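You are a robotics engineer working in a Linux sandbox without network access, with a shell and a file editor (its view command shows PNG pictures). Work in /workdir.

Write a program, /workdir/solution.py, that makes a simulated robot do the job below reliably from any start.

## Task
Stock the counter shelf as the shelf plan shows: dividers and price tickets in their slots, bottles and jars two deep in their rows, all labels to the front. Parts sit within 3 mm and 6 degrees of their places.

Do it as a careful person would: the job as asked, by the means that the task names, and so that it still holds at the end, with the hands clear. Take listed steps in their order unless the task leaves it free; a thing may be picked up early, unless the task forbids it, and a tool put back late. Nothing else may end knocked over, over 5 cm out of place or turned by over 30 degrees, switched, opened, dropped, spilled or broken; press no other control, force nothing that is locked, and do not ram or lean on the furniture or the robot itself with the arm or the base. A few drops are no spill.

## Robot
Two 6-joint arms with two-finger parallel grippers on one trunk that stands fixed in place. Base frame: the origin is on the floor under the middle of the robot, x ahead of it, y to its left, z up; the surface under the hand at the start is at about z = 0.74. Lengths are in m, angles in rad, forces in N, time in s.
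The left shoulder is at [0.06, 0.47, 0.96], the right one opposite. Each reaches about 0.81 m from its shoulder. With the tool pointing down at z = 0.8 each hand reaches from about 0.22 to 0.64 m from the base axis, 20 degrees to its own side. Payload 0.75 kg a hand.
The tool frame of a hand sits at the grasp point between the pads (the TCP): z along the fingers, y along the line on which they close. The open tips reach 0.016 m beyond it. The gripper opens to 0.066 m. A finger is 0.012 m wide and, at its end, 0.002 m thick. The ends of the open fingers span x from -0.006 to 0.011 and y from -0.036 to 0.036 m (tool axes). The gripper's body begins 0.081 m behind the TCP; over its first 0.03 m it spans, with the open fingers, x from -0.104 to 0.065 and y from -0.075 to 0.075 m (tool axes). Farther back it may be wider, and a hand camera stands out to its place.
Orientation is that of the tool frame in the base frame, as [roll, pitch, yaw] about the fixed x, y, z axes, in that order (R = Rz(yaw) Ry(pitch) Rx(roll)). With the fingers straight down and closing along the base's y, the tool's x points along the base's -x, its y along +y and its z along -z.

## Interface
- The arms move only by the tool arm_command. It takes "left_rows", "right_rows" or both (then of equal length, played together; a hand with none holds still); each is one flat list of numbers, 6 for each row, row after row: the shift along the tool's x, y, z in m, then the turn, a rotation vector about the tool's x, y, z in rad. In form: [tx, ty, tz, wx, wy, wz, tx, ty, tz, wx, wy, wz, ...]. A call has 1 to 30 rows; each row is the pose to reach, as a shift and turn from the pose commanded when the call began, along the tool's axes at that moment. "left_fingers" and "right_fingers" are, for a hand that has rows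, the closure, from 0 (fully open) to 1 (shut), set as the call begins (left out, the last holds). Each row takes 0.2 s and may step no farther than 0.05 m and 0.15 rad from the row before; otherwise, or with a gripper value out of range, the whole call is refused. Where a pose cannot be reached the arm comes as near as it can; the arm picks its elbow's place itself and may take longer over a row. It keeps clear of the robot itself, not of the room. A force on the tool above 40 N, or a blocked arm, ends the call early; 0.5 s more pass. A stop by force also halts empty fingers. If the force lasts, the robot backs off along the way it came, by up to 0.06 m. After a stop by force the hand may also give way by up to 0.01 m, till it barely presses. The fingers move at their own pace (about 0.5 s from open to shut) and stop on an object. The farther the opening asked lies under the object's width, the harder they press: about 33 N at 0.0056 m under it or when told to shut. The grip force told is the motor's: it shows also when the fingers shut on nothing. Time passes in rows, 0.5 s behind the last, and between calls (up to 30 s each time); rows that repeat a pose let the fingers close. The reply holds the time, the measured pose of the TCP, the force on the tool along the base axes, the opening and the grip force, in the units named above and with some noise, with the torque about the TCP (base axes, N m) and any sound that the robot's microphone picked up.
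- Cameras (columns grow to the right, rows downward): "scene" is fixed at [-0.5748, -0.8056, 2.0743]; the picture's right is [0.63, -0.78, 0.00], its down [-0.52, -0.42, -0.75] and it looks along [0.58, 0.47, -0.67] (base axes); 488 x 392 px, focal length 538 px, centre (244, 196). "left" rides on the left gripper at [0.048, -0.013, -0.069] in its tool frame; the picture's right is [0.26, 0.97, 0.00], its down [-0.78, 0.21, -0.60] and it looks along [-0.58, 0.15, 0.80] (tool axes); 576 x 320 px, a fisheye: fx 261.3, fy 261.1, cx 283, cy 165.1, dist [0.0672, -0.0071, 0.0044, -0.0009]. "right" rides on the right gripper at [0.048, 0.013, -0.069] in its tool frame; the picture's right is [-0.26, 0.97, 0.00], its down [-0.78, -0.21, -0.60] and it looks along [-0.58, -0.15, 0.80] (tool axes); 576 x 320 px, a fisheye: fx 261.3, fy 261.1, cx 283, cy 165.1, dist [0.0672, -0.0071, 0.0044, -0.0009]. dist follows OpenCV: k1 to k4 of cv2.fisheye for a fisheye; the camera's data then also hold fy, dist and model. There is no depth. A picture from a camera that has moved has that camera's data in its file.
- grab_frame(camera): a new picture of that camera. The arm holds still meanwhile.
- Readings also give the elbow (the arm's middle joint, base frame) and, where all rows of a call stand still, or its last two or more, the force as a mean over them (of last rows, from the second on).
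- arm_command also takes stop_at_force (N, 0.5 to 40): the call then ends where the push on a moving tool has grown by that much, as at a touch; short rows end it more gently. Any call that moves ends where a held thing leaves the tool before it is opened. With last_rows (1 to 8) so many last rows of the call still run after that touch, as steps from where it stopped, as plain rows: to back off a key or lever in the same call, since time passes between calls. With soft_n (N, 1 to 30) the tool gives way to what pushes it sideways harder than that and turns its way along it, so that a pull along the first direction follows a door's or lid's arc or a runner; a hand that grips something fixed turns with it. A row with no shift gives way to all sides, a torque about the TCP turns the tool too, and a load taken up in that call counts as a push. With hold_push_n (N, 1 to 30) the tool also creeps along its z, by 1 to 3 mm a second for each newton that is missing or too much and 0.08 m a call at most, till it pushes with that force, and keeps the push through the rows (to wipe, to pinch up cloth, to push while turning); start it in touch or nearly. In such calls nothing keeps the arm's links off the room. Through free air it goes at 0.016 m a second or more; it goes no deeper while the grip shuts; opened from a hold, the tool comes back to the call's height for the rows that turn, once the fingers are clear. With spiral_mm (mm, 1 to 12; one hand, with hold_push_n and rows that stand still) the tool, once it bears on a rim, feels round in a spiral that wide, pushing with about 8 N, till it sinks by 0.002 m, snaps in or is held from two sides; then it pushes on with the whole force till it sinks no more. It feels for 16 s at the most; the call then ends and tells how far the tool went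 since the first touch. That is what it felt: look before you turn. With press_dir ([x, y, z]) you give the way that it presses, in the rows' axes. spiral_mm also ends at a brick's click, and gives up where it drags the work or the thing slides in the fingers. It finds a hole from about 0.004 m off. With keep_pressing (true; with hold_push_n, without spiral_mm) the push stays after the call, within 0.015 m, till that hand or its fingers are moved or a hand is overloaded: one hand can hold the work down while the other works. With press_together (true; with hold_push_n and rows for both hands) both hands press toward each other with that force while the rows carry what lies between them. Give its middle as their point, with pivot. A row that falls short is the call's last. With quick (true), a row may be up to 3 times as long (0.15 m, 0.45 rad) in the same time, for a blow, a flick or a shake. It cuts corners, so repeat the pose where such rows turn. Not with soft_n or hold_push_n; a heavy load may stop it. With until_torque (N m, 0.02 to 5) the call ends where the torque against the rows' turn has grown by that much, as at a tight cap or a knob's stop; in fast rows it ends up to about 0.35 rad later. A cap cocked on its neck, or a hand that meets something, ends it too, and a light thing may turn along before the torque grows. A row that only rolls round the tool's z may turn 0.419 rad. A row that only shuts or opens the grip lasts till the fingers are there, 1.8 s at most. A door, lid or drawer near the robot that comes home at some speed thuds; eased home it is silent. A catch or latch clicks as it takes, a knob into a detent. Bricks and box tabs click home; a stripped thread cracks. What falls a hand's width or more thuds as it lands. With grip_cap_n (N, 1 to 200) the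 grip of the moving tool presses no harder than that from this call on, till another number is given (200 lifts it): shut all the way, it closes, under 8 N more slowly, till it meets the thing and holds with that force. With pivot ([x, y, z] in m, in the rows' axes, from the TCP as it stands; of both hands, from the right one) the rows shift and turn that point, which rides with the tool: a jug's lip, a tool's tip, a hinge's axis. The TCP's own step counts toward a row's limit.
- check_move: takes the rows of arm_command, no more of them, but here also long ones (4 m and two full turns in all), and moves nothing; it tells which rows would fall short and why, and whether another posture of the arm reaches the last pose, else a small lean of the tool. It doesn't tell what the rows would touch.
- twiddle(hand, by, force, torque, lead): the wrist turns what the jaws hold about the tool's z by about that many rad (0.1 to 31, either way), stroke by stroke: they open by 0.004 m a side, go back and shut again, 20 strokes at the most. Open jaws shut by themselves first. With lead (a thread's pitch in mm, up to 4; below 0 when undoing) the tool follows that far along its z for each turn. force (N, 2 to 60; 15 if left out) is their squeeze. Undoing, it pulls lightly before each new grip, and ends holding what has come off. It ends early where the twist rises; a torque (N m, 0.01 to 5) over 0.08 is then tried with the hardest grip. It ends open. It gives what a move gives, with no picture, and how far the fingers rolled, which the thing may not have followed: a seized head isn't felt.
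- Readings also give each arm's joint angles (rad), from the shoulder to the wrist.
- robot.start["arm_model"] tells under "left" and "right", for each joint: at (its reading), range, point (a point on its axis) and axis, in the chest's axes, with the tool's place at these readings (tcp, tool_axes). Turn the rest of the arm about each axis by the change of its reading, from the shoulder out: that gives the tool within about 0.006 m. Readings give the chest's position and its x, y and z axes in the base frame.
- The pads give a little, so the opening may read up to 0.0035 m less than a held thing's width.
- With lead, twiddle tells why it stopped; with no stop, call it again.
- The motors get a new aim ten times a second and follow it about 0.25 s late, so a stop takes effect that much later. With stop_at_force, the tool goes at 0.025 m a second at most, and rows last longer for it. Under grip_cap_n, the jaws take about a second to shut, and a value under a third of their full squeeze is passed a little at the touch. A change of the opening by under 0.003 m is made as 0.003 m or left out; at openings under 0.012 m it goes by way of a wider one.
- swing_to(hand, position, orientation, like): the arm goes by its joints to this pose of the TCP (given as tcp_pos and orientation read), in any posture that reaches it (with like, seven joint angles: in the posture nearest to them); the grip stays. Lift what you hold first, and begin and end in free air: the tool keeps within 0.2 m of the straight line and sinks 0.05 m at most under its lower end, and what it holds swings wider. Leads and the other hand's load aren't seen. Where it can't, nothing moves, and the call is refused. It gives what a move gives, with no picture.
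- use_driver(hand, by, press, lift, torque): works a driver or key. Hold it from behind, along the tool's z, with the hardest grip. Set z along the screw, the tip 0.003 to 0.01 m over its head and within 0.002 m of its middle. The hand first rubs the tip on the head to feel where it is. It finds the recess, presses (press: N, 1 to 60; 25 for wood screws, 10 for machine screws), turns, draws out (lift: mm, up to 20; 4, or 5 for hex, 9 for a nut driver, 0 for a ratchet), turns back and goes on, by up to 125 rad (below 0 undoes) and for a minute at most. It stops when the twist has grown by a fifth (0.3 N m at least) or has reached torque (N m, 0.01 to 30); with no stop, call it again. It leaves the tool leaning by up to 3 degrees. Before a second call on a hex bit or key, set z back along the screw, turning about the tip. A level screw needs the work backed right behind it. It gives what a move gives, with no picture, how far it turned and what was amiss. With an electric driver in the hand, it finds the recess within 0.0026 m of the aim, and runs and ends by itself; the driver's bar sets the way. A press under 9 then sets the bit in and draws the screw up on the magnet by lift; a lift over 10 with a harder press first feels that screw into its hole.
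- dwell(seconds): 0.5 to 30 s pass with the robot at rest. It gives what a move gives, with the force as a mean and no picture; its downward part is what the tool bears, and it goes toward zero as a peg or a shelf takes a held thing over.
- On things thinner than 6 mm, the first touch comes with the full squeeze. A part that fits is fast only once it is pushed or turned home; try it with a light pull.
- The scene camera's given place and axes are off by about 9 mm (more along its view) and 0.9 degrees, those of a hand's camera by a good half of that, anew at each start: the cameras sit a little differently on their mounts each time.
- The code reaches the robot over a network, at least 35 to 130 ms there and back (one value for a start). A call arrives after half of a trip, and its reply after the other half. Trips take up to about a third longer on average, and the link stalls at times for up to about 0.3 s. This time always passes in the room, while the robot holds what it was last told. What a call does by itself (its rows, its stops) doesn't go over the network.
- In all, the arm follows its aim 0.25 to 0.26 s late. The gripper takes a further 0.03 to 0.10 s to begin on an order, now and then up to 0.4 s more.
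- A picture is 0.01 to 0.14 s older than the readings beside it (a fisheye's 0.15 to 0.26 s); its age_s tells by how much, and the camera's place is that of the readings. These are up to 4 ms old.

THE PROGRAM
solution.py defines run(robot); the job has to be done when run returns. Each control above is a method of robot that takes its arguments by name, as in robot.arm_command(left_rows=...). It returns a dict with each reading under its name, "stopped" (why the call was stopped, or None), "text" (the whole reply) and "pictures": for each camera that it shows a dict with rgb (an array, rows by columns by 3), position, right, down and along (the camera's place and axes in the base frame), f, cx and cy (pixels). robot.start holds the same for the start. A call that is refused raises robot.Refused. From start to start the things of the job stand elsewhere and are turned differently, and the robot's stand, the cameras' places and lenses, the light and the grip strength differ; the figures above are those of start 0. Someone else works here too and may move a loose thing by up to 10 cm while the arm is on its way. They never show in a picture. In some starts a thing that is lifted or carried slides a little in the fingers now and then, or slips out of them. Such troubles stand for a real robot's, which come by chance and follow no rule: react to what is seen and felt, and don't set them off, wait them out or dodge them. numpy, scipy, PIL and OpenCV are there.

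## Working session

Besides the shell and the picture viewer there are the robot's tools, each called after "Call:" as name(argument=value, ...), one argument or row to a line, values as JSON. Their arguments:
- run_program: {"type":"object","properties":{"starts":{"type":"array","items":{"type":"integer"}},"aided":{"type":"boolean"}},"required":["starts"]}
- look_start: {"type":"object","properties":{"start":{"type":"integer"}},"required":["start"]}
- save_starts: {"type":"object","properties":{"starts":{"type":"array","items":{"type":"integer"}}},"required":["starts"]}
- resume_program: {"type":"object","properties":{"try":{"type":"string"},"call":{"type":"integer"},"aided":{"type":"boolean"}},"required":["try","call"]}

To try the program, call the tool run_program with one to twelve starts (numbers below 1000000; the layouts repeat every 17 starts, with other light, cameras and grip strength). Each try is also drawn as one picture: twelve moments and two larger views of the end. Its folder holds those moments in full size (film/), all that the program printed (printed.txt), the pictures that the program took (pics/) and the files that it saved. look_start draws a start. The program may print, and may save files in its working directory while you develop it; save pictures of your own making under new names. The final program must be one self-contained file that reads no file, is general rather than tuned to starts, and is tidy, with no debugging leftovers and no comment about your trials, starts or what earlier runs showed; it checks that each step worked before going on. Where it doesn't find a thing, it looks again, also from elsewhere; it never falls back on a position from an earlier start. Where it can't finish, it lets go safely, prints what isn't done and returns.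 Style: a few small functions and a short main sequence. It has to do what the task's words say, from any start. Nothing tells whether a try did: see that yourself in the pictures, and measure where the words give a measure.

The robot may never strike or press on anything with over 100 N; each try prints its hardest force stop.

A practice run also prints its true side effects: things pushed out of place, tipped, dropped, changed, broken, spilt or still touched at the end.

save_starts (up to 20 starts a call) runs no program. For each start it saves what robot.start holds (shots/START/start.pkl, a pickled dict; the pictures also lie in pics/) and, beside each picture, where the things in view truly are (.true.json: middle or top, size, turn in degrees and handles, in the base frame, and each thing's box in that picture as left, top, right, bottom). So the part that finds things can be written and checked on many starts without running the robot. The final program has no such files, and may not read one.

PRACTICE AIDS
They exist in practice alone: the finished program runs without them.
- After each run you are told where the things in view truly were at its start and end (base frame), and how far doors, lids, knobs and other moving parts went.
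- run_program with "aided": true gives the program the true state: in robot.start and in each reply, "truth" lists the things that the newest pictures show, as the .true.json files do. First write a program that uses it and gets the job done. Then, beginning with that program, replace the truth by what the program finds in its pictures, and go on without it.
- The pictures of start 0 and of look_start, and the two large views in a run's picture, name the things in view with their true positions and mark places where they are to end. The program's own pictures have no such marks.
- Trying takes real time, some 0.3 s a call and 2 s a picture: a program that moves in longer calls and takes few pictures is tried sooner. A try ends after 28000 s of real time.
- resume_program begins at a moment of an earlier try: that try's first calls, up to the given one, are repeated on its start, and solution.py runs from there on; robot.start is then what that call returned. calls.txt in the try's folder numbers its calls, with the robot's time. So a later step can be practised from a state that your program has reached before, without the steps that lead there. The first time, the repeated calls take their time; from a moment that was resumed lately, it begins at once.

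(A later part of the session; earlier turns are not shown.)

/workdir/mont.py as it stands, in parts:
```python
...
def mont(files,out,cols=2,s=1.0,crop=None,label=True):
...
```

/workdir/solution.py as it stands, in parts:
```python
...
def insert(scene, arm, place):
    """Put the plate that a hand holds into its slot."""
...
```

View /workdir/tmp/a.png

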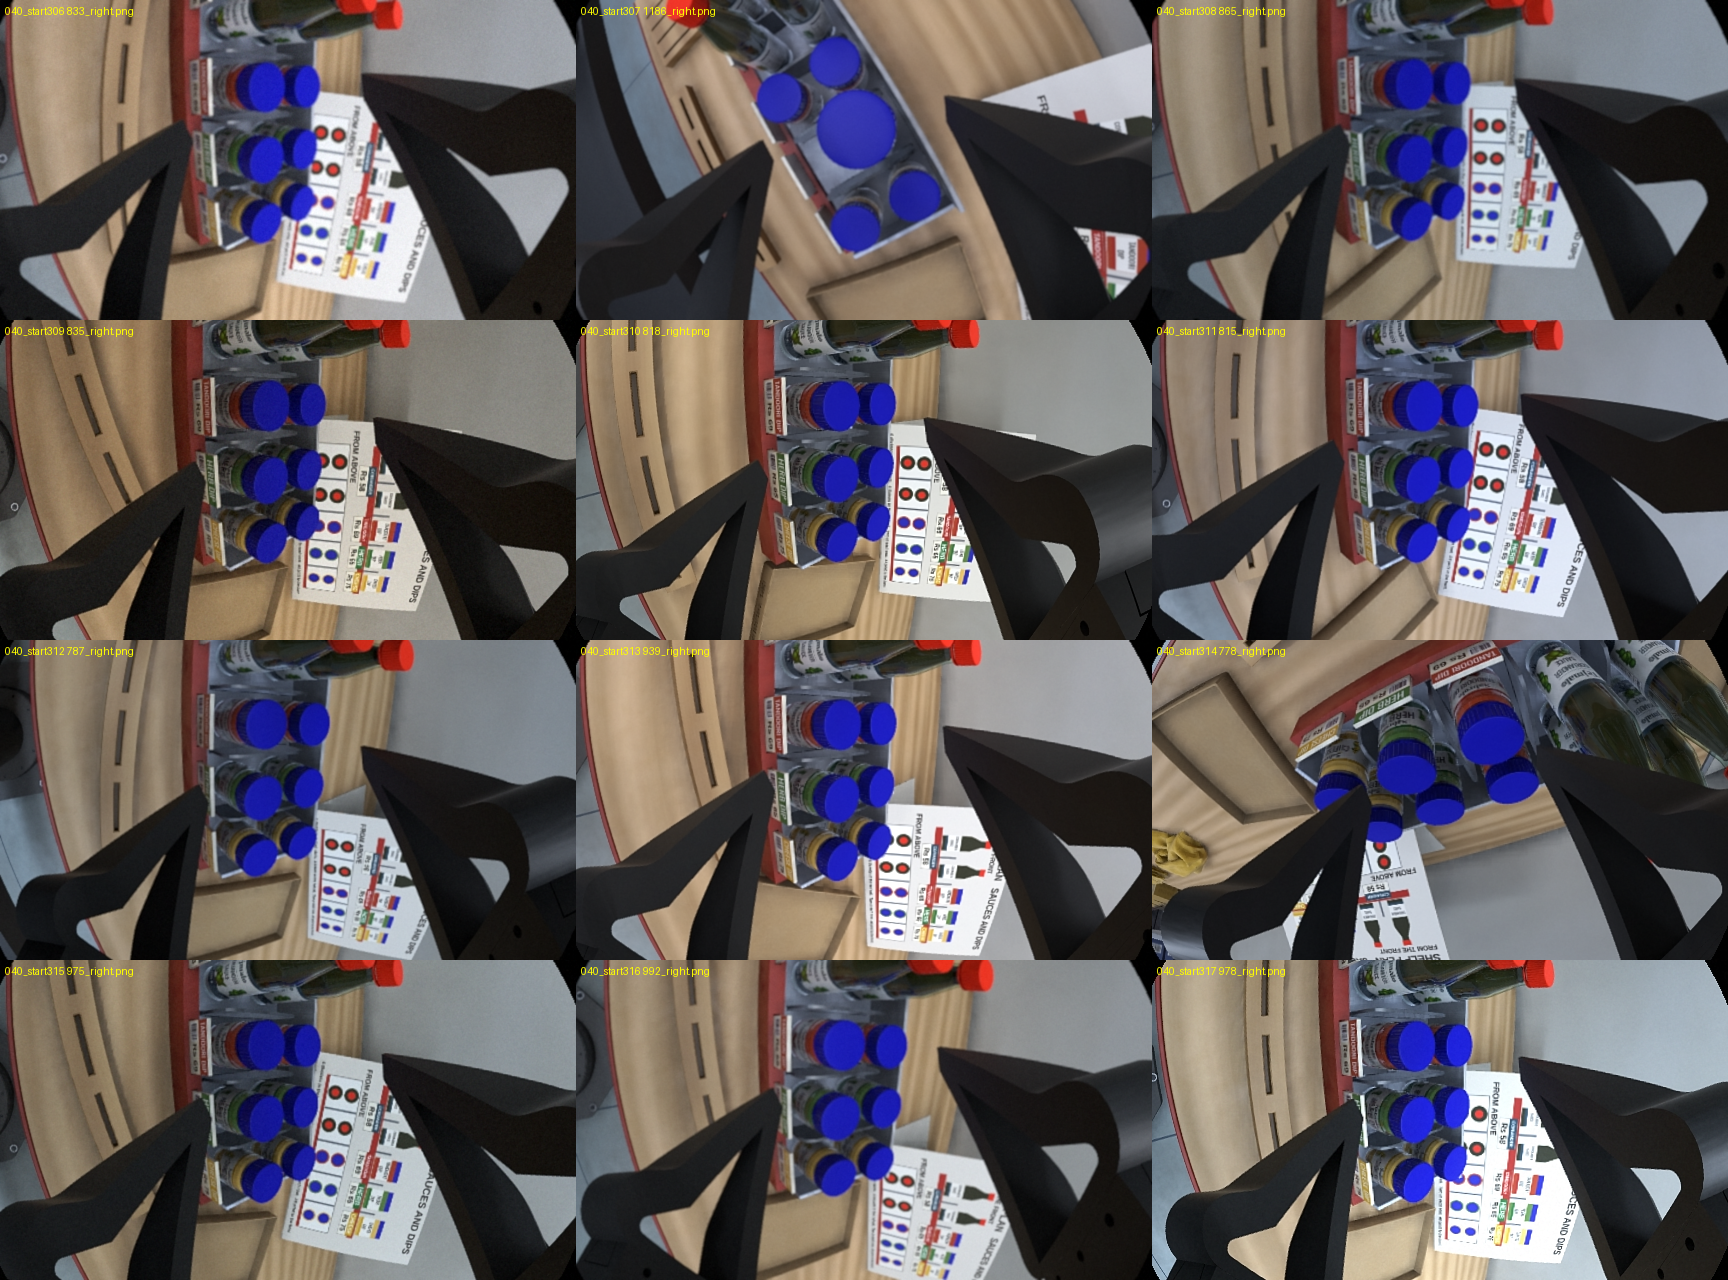

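```bash
cd /workdir && cat tmp/m7_040.txt; ls runs/040_start307/pics | grep png | awk -F_ '{printf "%s%s ", $1, substr($2,1,1)}' | fold -w 200; echo; grep -n "def free_places" -A22 solution.py; grep -n "def lose" -A14 solution.py; grep -n "def search" -A60 solution.py
```

```text
000l 000r 000s 008l 012l 017l 019l 022l 026l 029l 031l 036r 040r 045r 047r 050r 054r 057r 059r 063l 066l 069l 072l 074l 077l 080l 082l 085l 089r 091r 094r 098l 1001l 1003l 1005l 1008r 1010r 1012r 1015
r 1018l 1021r 1024l 1026l 1028l 1031r 1033r 1035r 1037r 1039r 1043l 1046r 1049l 1052l 1054l 1057r 1059r 1062l 1065l 1068r 1071l 1073l 1075l 1078r 1080r 1082r 1084r 1086r 1090l 1094r 1097l 1099l 1101l 
1104r 1106r 1108r 1110r 1112r 1115l 1117l 1119l 1121l 1124r 1126r 1128r 1130r 1133l 1137r 113r 1140l 1142l 1144l 1147r 1149r 1151r 1153r 1155r 1160l 1164r 1167l 1169l 1171l 1174r 1176r 1179l 1183r 118
6r 125r 128r 134l 144r 156r 160r 165l 177r 191r 194r 200l 212r 229l 240l 244l 248l 260r 275r 278r 282l 290r 305r 308r 312r 323l 338l 343l 355l 359l 363r 370l 380l 383l 386l 389l 399r 400l 407r 408l 41
2l 414l 418l 421l 424l 427l 436r 437l 455r 456l 460l 463l 465l 468l 472l 485r 489l 491l 493l 497l 507r 508l 517r 518l 522l 524l 526l 530l 533l 536l 544r 545l 555r 556l 560l 562l 564l 566l 568l 571l 57
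8r 579l 590r 591l 595l 597l 599l 601l 604r 607r 618l 619r 630l 631r 634r 636r 640r 642r 645r 648r 656l 657r 667l 668r 672r 674r 676r 678r 681r 693l 697r 700l 703l 705l 708r 710r 712r 714r 716r 720l 72
3r 726l 728l 731l 734r 736r 739l 742r 745r 748r 752r 763l 764r 778l 781r 784l 787l 789l 792r 794r 796r 798r 800r 804l 807r 810l 812l 814l 819r 821r 824l 827r 829r 831r 835r 844l 845r 853l 854r 858r 86
0r 863r 866r 869r 872r 880l 881r 890l 891r 895r 897r 900r 903r 906r 909r 917l 918r 931l 932r 935r 938r 940r 942r 945l 948r 951l 953l 955l 958r 960r 962r 964r 966r 970l 973r 977l 980r 983l 986r 988r 99
1l 994r 996r 999l 
1328:    def free_places(self, thing):
1329-        return [place for place in thing.places() if self.vacant(place, thing)]
1330-
1331-    def stations(self, thing):
1332-        """Where a container may be set down on its way: the shelf's free places and, if none is missing, where its like stood."""
1333-        spots = [] if self.missing(thing.kind) else self.vacated[thing.kind]
1334-        return [p for p in (*lattice(ROWS, sum(LANES.values(), ()), [thing.SHELVED]), *spots) if self.vacant(pose(p), thing)]
1335-
1336-    def vacate(self, thing):
1337-        spots = self.vacated[thing.kind]
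1338-        if not on_shelf(thing.T) and all(np.linalg.norm(p - thing.T[:3, 3]) > .02 for p in spots):
1339-            spots.append(thing.T[:3, 3])
1340-
1341-    def obstacles(self, arm, room=ELBOW_ROOM):
1342-        """All that the arm has to keep clear of."""
1343-        return FIXTURES + self.goods(arm.load) + arm.other.solids(room=room)
1344-
1345-    def anchored(self, view):
1346-        """The view with its camera's place corrected by the shelf's edges, if enough of them show."""
1347-        T, _, share = track_shelf(view, view.T, (5, 3, 2, 2), self.goods() + view.screens, (.0015,) * 3 + (.005,) * 3)
1348-        if share > .6:
1349-            view.T = T
1350-        return view
1386:    def lose(self, lost):
1387-        """Give up on where a thing was taken to be; if that was in the supply, on its like there as well."""
1388-        for thing in self.known(lost.kind):
1389-            if thing is lost or not on_shelf(thing.T) and not on_shelf(lost.T):
1390-                thing.lost, thing.stocked = True, False
1391-
1392-    def missing(self, kind):
1393-        return kind.COUNT - len(self.known(kind))
1394-
1395-    def admit(self, thing):
1396-        """Take in a thing that has been found, in place of the nearest of its kind that is lost."""
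1397-        lost = [other for other in self.things if other.lost and other.kind is thing.kind]
1398-        if lost:
1399-            self.things.remove(min(lost, key=lambda other: apart(other.T, thing.T)))
1400-        self.things.append(thing)
897:    def search(self, views, solids, frame, twists):
898-        """The twist, among these that move it along the frame's axes, with which its edges show most strongly."""
899-        score = 0
900-        for view in views:
901-            edges = self.visible_edges(view, self.T, solids)
902-            uv, normal = edge_normals(view, edges, inv(self.T) @ view.T)
903-            J = jacobian(lambda x: (view.project(edges[:, :3], inv(self.moved(frame, x)) @ view.T) * normal).sum(1), np.zeros(6))[1]
904-            steps, slope = edge_slopes(view, edges, uv, normal, 40)
905-            slope = np.sqrt(slope.clip(0, 25)) * view.sees(uv[:, None] + steps[:, None] * normal[:, None])
906-            at = np.rint((twists @ J.T - steps[0]) * 2).astype(int).clip(0, len(steps) - 1)
907-            score = score + slope[np.arange(len(edges)), at].sum(1)
908-        return twists[np.argmax(score)]
909-
910-    def track(self, views, solids, frame, spread, x=np.zeros(6), reaches=(4, 3, 2, 2)):
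911-        """Fit the pose to the edges in the views, by a twist x along the frame's axes. Gives it and the share of edges that agree."""
912-        for reach in reaches:
913-            T, found, count = self.moved(frame, x), [], 0
914-            for view in views:
915-                edges = self.visible_edges(view, T, solids)
916-                uv, normal, strength = find_edges(view, edges, inv(T) @ view.T, reach)
917-                good = (strength > 2.5) & view.sees(uv)
918-                found.append((view, edges[good, :3], uv[good], normal[good]))
919-                count += len(edges)
920-            x, _, r = solve(lambda x: np.concatenate([((view.project(P, inv(self.moved(frame, x)) @ view.T) - uv) * normal).sum(1)
921-                                                      for view, P, uv, normal in found]) * 3 / reach, spread, x)
922-        return self.moved(frame, x), (abs(r) < 1.8).sum() / max(count, 20)
923-
924-    def first_fit(self, views, solids):
925-        """The pose and the share of edges that agree, starting from a candidate's rough pose."""
926-        return self.track(views, solids, self.T, self.STANDING, reaches=(6, 4, 3, 2))
927-
928-
929-class Plate(Thing):
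930-    """A flat part: LENGTH along its x, THICK along its y."""
931-    STANDING, HELD = (.005, .005, .0007, .01, .004, .1), (.004, .0005, .004, .005, .08, .005)
932-    LIFT, WEIGHT, HEAVY = .04, .5, False
933-
934-    def solids(self, T=None):
935-        x, y, T = self.LENGTH / 2, self.THICK / 2, self.T if T is None else T
936-        return [block((cut - x, -y, -self.HEIGHT), (x - cut, y, cut - self.ROUND / 2), T) for cut in {0, self.ROUND / 2}]
937-
938-    @classmethod
939-    def grasps(cls):
940-        """Tool poses with the pads on the two faces, just under the top, and a cost for each."""
941-        heading, tilt, roll, shift = lattice((0, np.pi), np.radians(np.arange(0, 76, 5)), (0, np.pi), cls.SHIFTS).T
942-        R = aim(heading, tilt, roll)
943-        return pose(np.outer(shift * np.cos(heading), X) - .013 * Z - R @ PAD, R), .2 * abs(tilt - .4) + .5 * abs(shift) / cls.LENGTH
944-
945-    def off(self, place):
946-        """How far it is from sitting in a slot, as a share of what is allowed; the slot itself guides it sideways and lengthwise."""
947-        twist = min(between(np.array(self.ways(place)), self.T), key=np.linalg.norm)
948-        return abs(twist / (.008, .008, .004, .2, .1, .1)).max()
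949-
950-    def outline(self):
951-        """Corners (x, 0, z), clockwise as seen from the front."""
952-        arc = np.linspace(0, np.pi / 2, 4 if self.ROUND else 1)
953-        right = np.c_[self.LENGTH / 2 - self.ROUND * (1 - np.sin(arc)), 0 * arc, -self.ROUND * (1 - np.cos(arc))]
954-        right = np.vstack([right, (self.LENGTH / 2, 0, -self.HEIGHT)])
955-        return np.vstack([right[::-1] * (-1, 1, 1), right])
956-
957-    def edges(self, eye):
--
1425:    def search(self, kind):
1426-        """Look for the missing things of this kind: where they were lost or belong, then elsewhere, then from new sides,
1427-        and at last for one that has fallen over."""
1428-        before = [thing.T for thing in self.things if thing.kind is kind]
1429-        areas = (kind.SOUGHT_AT, kind.SPREAD, kind.STORED), ((DEPTH / 2, 0, kind.SHELVED), (.06, .16, 0), kind.SHELVED)
1430-        first, second = areas[::-1] if any(map(on_shelf, self.last_seen(kind))) else areas
1431-        for area, shake in (first, 0), (second, 0), (first, .3):
1432-            if self.missing(kind):
1433-                self.survey(kind, *area, self.chance.normal(kind.SEEN_FROM, shake))
1434-        if kind in FALLEN and self.last_seen(kind):
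1435-            middle = np.r_[self.last_seen(kind)[0][:2, 3] - (.04, 0), COUNTER + kind.RADIUS + .002]
1436-            self.survey(FALLEN[kind], middle, (.14, .18, 0), middle[2], self.chance.normal(Fallen.SEEN_FROM, .15))
1437-        self.check_tray(kind, before)
1438-
1439-
1440-# ---------------------------------------------------------------- choosing grasps
1441-
1442-def backed_off(T):
1443-    """The tool's pose before it takes a thing and after it has left it."""
1444-    return shifted(T, .02 * Z - .042 * T[..., :3, 2])
1445-
1446-
1447-def grasps_of(thing):
1448-    """The grasps that keep the hand itself off a thing, and their costs, which are shaken up anew after each failure."""
1449-    grasps, costs = thing.grasps()
1450-    costs = costs + np.random.default_rng(thing.failures).uniform(0, .2 * min(thing.failures, 3), len(costs))
1451-    for side in (1, -1):
1452-        points, radii = hand_balls(thing.OPENING, side)
1453-        fit = gap(apply(grasps.reshape(len(costs), -1, 4, 4)[:, 0], points), radii, thing.solids(np.eye(4))) > .003
1454-        grasps, costs = grasps[fit], costs[fit]
1455-    return grasps, costs
1456-
1457-
1458-def strain(arm, T, thing, solids):
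1459-    """How hard it is for the arm to take or leave a thing with each of these tool poses: 0 at ease, inf not at all."""
1460-    q = arm.joints(np.array([T, backed_off(T), lifted(thing, T)]))
1461-    ease = np.minimum((comfort(q).min(0) + .03) / .25, 1)
1462-    for posture in q[:2]:
1463-        fit = ease > 0
1464-        ease[fit] = np.minimum(ease[fit], (arm.clearance(posture[fit], thing.OPENING, solids) - .002) / .01)
1465-    return np.where(ease > 0, (1 - ease) ** 2, np.inf)
1466-
1467-
1468-def lifted(thing, T):
1469-    """A pose raised by as much as draws the thing clear of what it stands in."""
1470-    return shifted(T, Z * thing.LIFT)
1471-
1472-
1473-def can_carry(scene, arm, thing, grasp, goal):
1474-    load, solids = type(thing)(inv(grasp)), FIXTURES + scene.goods(thing)
1475-    lift = arm.upward(arm.joints(thing.T @ grasp), thing.LIFT, load)
1476-    return (smooth(lift) and arm.clearance(lift, thing.OPENING, solids).min() > .002
1477-            and arm.route(lift[-1], arm.joints(lifted(thing, goal) @ grasp), solids, thing.OPENING, load) is not None)
1478-
1479-
1480-def container_ratings(scene, arm, thing, T, costs):
1481-    """For a container taken or left with each of these tool poses: the cost, the angles of the two joints that roll, the lean
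1482-    that an overloaded shoulder has to keep after taking it, and the lean with which it can be left."""
1483-    q = arm.joints(np.array([T, lifted(thing, T)]))
1484-    over, leans = arm.overload(q, thing) + .15, q[..., 1]
1485-    cost = costs + strain(arm, T, thing, FIXTURES + scene.goods(thing)) + .4 * np.nan_to_num(over.max(0) + .35).clip(0)
```

```bash
cd /workdir && awk 'NR>=590 && NR<=900 {printf "%s:%s:%s ", $1, $2, substr($4,1,1)}' runs/040_start307/calls.txt | fold -w 220; echo; cat tmp/m7.py; cat mont.py
```

```text
590:1372.8:g 591:1374.7:a 592:1375.7:a 593:1377.8:a 594:1379.4:a 595:1383.0:a 596:1388.9:a 597:1393.8:a 598:1393.9:g 599:1394.0:g 600:1395.7:a 601:1398.5:a 602:1400.0:a 603:1402.5:a 604:1404.8:a 605:1407.2:a 606:1409.6:a
 607:1410.8:a 608:1413.0:a 609:1413.1:g 610:1413.2:g 611:1417.8:a 612:1423.4:a 613:1423.4:g 614:1427.8:a 615:1427.8:g 616:1431.2:a 617:1431.3:g 618:1436.5:a 619:1436.6:g 620:1439.3:a 621:1443.5:a 622:1443.6:g 623:1445.5:
a 624:1446.4:a 625:1448.6:a 626:1450.3:a 627:1453.8:a 628:1454.6:s 629:1455.6:a 630:1457.8:a 631:1458.6:s 632:1463.2:a 633:1467.8:a 634:1468.1:g 635:1472.1:a 636:1474.5:a 637:1478.1:a 638:1478.2:g 639:1482.4:a 640:1487.5
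:a 641:1487.6:g 642:1495.6:a 643:1495.7:g 644:1499.5:a 645:1499.6:g 646:1505.8:a 647:1509.2:a 648:1509.3:g 649:1513.1:a 650:1513.2:g 651:1517.3:a 652:1517.4:g 653:1525.7:a 654:1525.7:g 655:1530.9:a 656:1531.0:g 657:1538.
5:a 658:1540.7:a 659:1545.9:a 660:1545.9:g 661:1550.1:a 662:1555.2:a 663:1555.2:g 664:1559.8:a 665:1564.8:a 666:1564.9:g 667:1572.6:a 668:1572.7:g 669:1576.3:a 670:1576.3:g 671:1582.4:a 672:1588.6:a 673:1588.7:g 674:1595
.2:a 675:1595.3:g 676:1599.4:a 677:1606.0:a 678:1606.0:g 679:1613.8:a 680:1618.5:a 681:1618.6:g 682:1628.9:a 683:1630.6:a 684:1630.7:g 685:1641.1:a 686:1642.3:a 687:1642.4:g 688:1643.9:a 689:1650.5:a 690:1653.3:a 691:165
3.4:g 692:1656.4:a 693:1657.4:a 694:1659.7:a 695:1660.9:a 696:1667.5:a 697:1669.1:a 698:1676.1:a 699:1680.8:a 700:1687.1:a 701:1687.2:g 702:1687.3:g 703:1689.1:a 704:1691.5:a 705:1692.9:a 706:1695.1:a 707:1696.1:a 708:17
01.3:a 709:1702.6:a 710:1704.0:a 711:1705.6:a 712:1709.5:a 713:1716.2:a 714:1716.9:a 715:1721.6:a 716:1721.7:g 717:1725.6:a 718:1730.4:a 719:1730.5:g 720:1734.5:a 721:1739.7:a 722:1739.8:g 723:1747.7:a 724:1747.8:g 725:1
751.6:a 726:1751.7:g 727:1758.2:a 728:1761.7:a 729:1761.8:g 730:1765.7:a 731:1765.8:g 732:1770.0:a 733:1770.0:g 734:1778.3:a 735:1778.4:g 736:1783.3:a 737:1783.4:g 738:1790.9:a 739:1793.1:a 740:1798.2:a 741:1798.3:g 742:
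1802.4:a 743:1808.6:a 744:1808.7:g 745:1814.2:a 746:1819.2:a 747:1819.3:g 748:1827.2:a 749:1827.3:g 750:1830.0:a 751:1830.1:g 752:1835.8:a 753:1843.3:a 754:1845.1:a 755:1845.2:g 756:1849.9:a 757:1850.0:g 758:1857.7:a 759
:1862.5:a 760:1862.6:g 761:1870.5:a 762:1874.3:a 763:1874.4:g 764:1885.5:a 765:1885.6:g 766:1897.8:a 767:1897.8:g 768:1899.3:a 769:1906.1:a 770:1909.3:a 771:1909.4:g 772:1911.2:a 773:1912.2:a 774:1914.4:a 775:1916.1:a 77
6:1919.7:a 777:1926.4:a 778:1927.5:a 779:1932.2:a 780:1932.3:g 781:1932.4:g 782:1933.9:a 783:1936.1:a 784:1937.7:a 785:1940.0:a 786:1941.2:a 787:1943.6:a 788:1943.7:g 789:1943.8:g 790:1948.2:a 791:1956.1:a 792:1958.1:a 7
93:1958.2:g 794:1964.2:a 795:1964.3:g 796:1972.1:a 797:1972.9:a 798:1973.0:g 799:1980.9:a 800:1982.9:a 801:1983.0:g 802:1990.9:a 803:1996.3:a 804:1996.4:g 805:1997.8:a 806:2003.4:a 807:2003.5:g 808:2005.5:a 809:2006.5:a 
810:2008.7:a 811:2009.9:a 812:2013.6:a 813:2019.9:a 814:2026.7:a 815:2026.7:g 816:2026.9:g 817:2028.5:a 818:2030.7:a 819:2032.1:a 820:2034.3:a 821:2036.7:a 822:2039.1:a 823:2040.2:a 824:2042.7:a 825:2042.7:g 826:2042.9:g
 827:2049.5:a 828:2053.1:a 829:2053.2:g 830:2059.2:a 831:2059.3:g 832:2067.1:a 833:2067.9:a 834:2068.0:g 835:2075.9:a 836:2077.8:a 837:2077.9:g 838:2085.8:a 839:2091.2:a 840:2091.3:g 841:2092.7:a 842:2097.9:a 843:2097.9:
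g 844:2099.8:a 845:2100.7:a 846:2102.9:a 847:2104.6:a 848:2108.2:a 849:2113.3:a 850:2118.8:a 851:2118.8:g 852:2119.0:g 853:2120.6:a 854:2122.8:a 855:2124.2:a 856:2126.4:a 857:2128.6:a 858:2130.8:a 859:2133.0:a 860:2135.2
:a 861:2137.3:a 862:2139.5:a 863:2140.7:a 864:2143.1:a 865:2143.2:g 866:2143.3:g 867:2148.5:a 868:2152.6:a 869:2152.7:g 870:2158.7:a 871:2158.8:g 872:2161.9:a 873:2162.0:g 874:2167.1:a 875:2167.2:g 876:2173.3:a 877:2177.
9:a 878:2178.0:g 879:2182.0:a 880:2186.7:a 881:2186.7:g 882:2191.0:a 883:2196.1:a 884:2196.2:g 885:2204.5:a 886:2204.6:g 887:2208.8:a 888:2208.9:g 889:2216.1:a 890:2219.6:a 891:2219.7:g 892:2223.5:a 893:2223.6:g 894:2227
.6:a 895:2227.6:g 896:2235.7:a 897:2235.8:g 898:2240.4:a 899:2240.4:g 900:2247.4:a 
"""measure all six jars from the last review pictures of finished runs"""
import sys,glob,os,json
sys.path.insert(0,'.')
from lib import *
from PIL import Image
ORI={0:(430,-25),1:(430,25),2:(430,-125),3:(430,75),4:(480,-125),5:(430,75),6:(430,25),7:(480,-75),8:(480,-25),9:(430,75),10:(530,25),11:(530,25),12:(480,-25),13:(430,-75),14:(430,-25),15:(430,75),16:(430,-75)}
class Fake:
    def __init__(s,side,T):
        along, right = unit(np.array([-.577, .153 * side, .802])), np.array([.256 * side, .967, 0])
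        right = unit(right - along * (right @ along))
        s.mount = pose((.048, -.013 * side, -.0695), np.c_[right, np.cross(along, right), along])
        s.q=0; s.opening=.066; s.other=s; s.cam=T
    def solids(s): return []
    def tool(s,q): return s.cam@inv(s.mount)
for r in sorted(glob.glob('runs/'+sys.argv[1])):
    start=int(r.split('start')[1]); o=np.array(ORI[start%17])/1000
    things=[Jar(upright(x,LANES[n][0],Jar.SHELVED,-np.pi/2),n) for n in('tandoori','herb','cheese') for x in ROWS]
    others=[Bottle(upright(x,y,Bottle.SHELVED),'coriander') for x in ROWS for y in LANES['coriander']]
    others+=[Divider(p) for p in Divider(None).places()]+[Ticket(Ticket(None,n).places()[0],n) for n in TICKET_SLOTS]
    goods=lambda but=None:[s for t in things+others if t is not but for s in t.solids()]
    ps=sorted(glob.glob(r+'/pics/*t.png'),key=lambda f:int(os.path.basename(f).split('_')[0]))[-8:]
    views=[]
    for p in ps:
        d=json.load(open(p[:-3]+'json')); d['rgb']=np.array(Image.open(p).convert('RGB'))
        R=np.c_[d['right'],d['down'],d['along']]; u,_,vt=np.linalg.svd(R)
        T=inv(upright(*o,0))@pose(d['position'],u@vt)
        v=View(d,Fake(1 if 'left' in p else -1,T)); best=(0,None)
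        for rx in np.radians([-6,-4,-2,0,2,4,6]):
            for ry in np.radians([-6,-4,-2,0,2,4,6]):
                T1,_,sh=track_shelf(v,nudge(T,np.r_[0,0,0,rx,ry,0]),(8,5,3,2),goods())
                if sh>best[0]: best=(sh,T1)
        T1,_,sh=track_shelf(v,best[1],(3,2,2),goods())
        if sh>.6: v.T=T1; views.append(v)
    out=[]
    for t in (things[1],things[5]):
        put=t.T; sol=UNDERFOOT+goods(t)
        t.T,sh=t.track(views,sol,put,t.STANDING,t.search(views,sol,put,LEVEL_TWISTS*(1,1,1,1,1,0)))
        reads=[t.read_label([v],sol) for v in views]; good=[(a,sc) for a,sc in reads if sc>.6]
        a,sc=(np.average([a for a,_ in good],weights=[s**4 for _,s in good]),max(s for _,s in good)) if good else max(reads,key=lambda r:r[1])
        d=(t.T-put)[:2,3]*1000
        shown=[(t.ink(v,sol)[1]>0).sum() for v in views]
        out.append('| %sF %.1f mm '%(t.name[0],np.hypot(*d))+' '.join('%+.0f°(%.2f,n%d)'%(np.degrees(a),sc,n) for (a,sc),n in sorted(zip(reads,shown),key=lambda r:-r[1])[:3] if sc>.45))
    print(start,len(views),' '.join(out),flush=True)
import sys,cv2,numpy as np
def mont(files,out,cols=2,s=1.0,crop=None,label=True):
    ims=[]
    for f in files:
        im=cv2.imread(f) if isinstance(f,str) else f
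        if crop: im=im[crop[1]:crop[3],crop[0]:crop[2]]
        im=cv2.resize(im,None,fx=s,fy=s,interpolation=cv2.INTER_CUBIC)
        if label and isinstance(f,str): cv2.putText(im,f[-32:],(3,14),0,0.45,(0,255,255),1)
        ims.append(im)
    h=max(i.shape[0] for i in ims);w=max(i.shape[1] for i in ims)
    rows=(len(ims)+cols-1)//cols
    M=np.zeros((rows*h,cols*w,3),np.uint8)
    for k,i in enumerate(ims): M[k//cols*h:k//cols*h+i.shape[0],k%cols*w:k%cols*w+i.shape[1]]=i
    cv2.imwrite(out,M)
if __name__=='__main__':
    mont(sys.argv[4:],sys.argv[1],int(sys.argv[2]),float(sys.argv[3]))
```

```bash
cd /workdir && P=runs/040_start307/pics; python3 - <<'E'
import sys; sys.path.insert(0,'.')
from mont import mont
P='runs/040_start307/pics/'
n=[681,697,708,710,712,714,716,723,734,736,742,745,748,752,764,781,792,794,796,798,800,807,819,821]
mont([P+'%03d_right.png'%k for k in n],'tmp/a.png',4,.8)
E
sed -n 1290,1426p solution.py; cat tmp/m7_040.txt
```

```text
def may_stand(kind, T):
    """Whether a thing at this height can be there: raised on the shelf, or else not far from its supply."""
    if T[2, 3] > kind.STORED + .005:
        return on_shelf(T)
    return not on_shelf(T) and (abs(T[:3, 3] - kind.SOUGHT_AT) < np.array(kind.SPREAD) + .15).all()


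class Scene:
    """The two arms and the goods that have been found."""

    def __init__(self, robot):
        self.arms, self.things, self.vacated = (Arm(robot, 'left'), Arm(robot, 'right')), [], {Bottle: [], Jar: []}
        self.arms[0].other, self.arms[1].other = self.arms[::-1]
        self.chance = np.random.default_rng(0)

    def nearest(self, point):
        return min(self.arms, key=lambda arm: np.linalg.norm(arm.shoulder - point))

    def goods(self, but=None):
        """The room that the goods fill; what is lost counts where it was last."""
        return [solid for thing in self.things if thing is not but for solid in thing.solids()]

    def known(self, kind=Thing):
        return [thing for thing in self.things if isinstance(thing, kind) and not thing.lost]

    def unstocked(self, kind):
        return [thing for thing in self.known(kind) if not thing.stocked]

    def last_seen(self, kind):
        return [thing.T for thing in self.things if thing.lost and thing.kind is kind]

    def holder(self, thing):
        return next((arm for arm in self.arms if arm.load is thing), None)

    def vacant(self, place, thing):
        return gap(np.array([(*place[:2, 3], FLOOR + .03)]), np.zeros(1), self.goods(thing)) > .012

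    def free_places(self, thing):
        return [place for place in thing.places() if self.vacant(place, thing)]

    def stations(self, thing):
        """Where a container may be set down on its way: the shelf's free places and, if none is missing, where its like stood."""
        spots = [] if self.missing(thing.kind) else self.vacated[thing.kind]
        return [p for p in (*lattice(ROWS, sum(LANES.values(), ()), [thing.SHELVED]), *spots) if self.vacant(pose(p), thing)]

    def vacate(self, thing):
        spots = self.vacated[thing.kind]
        if not on_shelf(thing.T) and all(np.linalg.norm(p - thing.T[:3, 3]) > .02 for p in spots):
            spots.append(thing.T[:3, 3])

    def obstacles(self, arm, room=ELBOW_ROOM):
        """All that the arm has to keep clear of."""
        return FIXTURES + self.goods(arm.load) + arm.other.solids(room=room)

    def anchored(self, view):
        """The view with its camera's place corrected by the shelf's edges, if enough of them show."""
        T, _, share = track_shelf(view, view.T, (5, 3, 2, 2), self.goods() + view.screens, (.0015,) * 3 + (.005,) * 3)
        if share > .6:
            view.T = T
        return view

    def prepare(self):
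        """Lift both hands clear, and calibrate one arm after the other."""
        for arm in self.arms:
            arm.swing(arm.raised(arm.T, max(1.06 - arm.T[2, 3], 0)).clip(LIMITS[0] + .05, LIMITS[1] - .05))
        for arm in self.arms:
            arm.swing(arm.home())
        for arm in self.arms:
            calibrate(arm)
            self.park(arm, unsurveyed())

    def park(self, arm, solids=()):
        """Send an arm home, unless it is there; the other goes first if it stands in the way."""
        if abs(arm.home() - arm.target).max() > .2:
            if not arm.way_to(arm.home(), self.obstacles(arm) + [*solids]):
                home = arm.other.home(arm.other.T[:3, :3] if arm.other.load else None)
                arm.other.go(home, self.obstacles(arm.other) + [*solids])
            arm.go(arm.home(), self.obstacles(arm) + [*solids])

    def sort_out(self, kind, views, count, middle, z):
        """Of all that looks like this kind in any of the views, the ones that hold up best in all of them."""
        found, out, known = {}, [], [solid for thing in self.known() for solid in thing.solids()]
        for view in views:
            for T in [T for T in kind.candidates(view, middle, .28, z) if may_stand(kind, T)][:12]:
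                thing, fitted = kind(T), [other.T for other in found if found[other] > .65]
                if view.shows(T[None, :3, 3], UNDERFOOT + known)[0] and all(np.linalg.norm((T - other)[:3, 3]) > .006 for other in fitted):
                    thing.T, found[thing] = thing.first_fit(views, UNDERFOOT + known)
        for thing in sorted(found, key=found.get, reverse=True):
            marks = thing.marks()
            if (len(out) < count and found[thing] > .5 and gap(marks, np.zeros(len(marks)), known + WALLS) > .002
                    and thing.identify(views, UNDERFOOT + known) and sum(other.name == thing.name for other in self.known(kind) + out) < kind.ALIKE):
                out.append(thing)
                known += thing.solids()
        return out

    def lose(self, lost):
        """Give up on where a thing was taken to be; if that was in the supply, on its like there as well."""
        for thing in self.known(lost.kind):
            if thing is lost or not on_shelf(thing.T) and not on_shelf(lost.T):
                thing.lost, thing.stocked = True, False

    def missing(self, kind):
        return kind.COUNT - len(self.known(kind))

    def admit(self, thing):
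        """Take in a thing that has been found, in place of the nearest of its kind that is lost."""
        lost = [other for other in self.things if other.lost and other.kind is thing.kind]
        if lost:
            self.things.remove(min(lost, key=lambda other: apart(other.T, thing.T)))
        self.things.append(thing)

    def check_tray(self, kind, before):
        """If nothing in the supply stands where it did before, the tray may have moved, and its free spots are no longer known."""
        shifts = [min(apart(thing.T, T) for T in before) for thing in self.known(kind) if before and not on_shelf(thing.T)]
        if shifts and min(shifts) > .01 and max(shifts) > .03:
            self.vacated[kind] = []

    def survey(self, kind, middle, spread, z, sides):
        """Find the missing things of this kind at a height z round a point, from as many of these sides as it takes."""
        aimed_at, views, found = np.array(middle), [], []
        for toward in sides:
            arm = self.nearest(aimed_at + .1 * toward)
            self.park(arm.other, unsurveyed())
            marks = aimed_at + lattice(np.linspace(-1, 1, 5), np.linspace(-1, 1, 7), [0]) * spread
            if arm.face(marks, toward, .28, self.obstacles(arm) + unsurveyed()):
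                views.append(arm.look())
                found = self.sort_out(kind, views, self.missing(kind), np.array(middle), z)
            if len(found) == self.missing(kind) and len(views) > 2:
                break
            if found:
                aimed_at = (aimed_at + 2 * np.mean([thing.T[:3, 3] for thing in found], 0)) / 3
        for thing in found:
            self.admit(thing)

    def search(self, kind):
        """Look for the missing things of this kind: where they were lost or belong, then elsewhere, then from new sides,
306 6 | tF 0.7 mm +1°(0.68,n1029) -34°(0.63,n789) | cF 0.5 mm -0°(0.74,n858)
```

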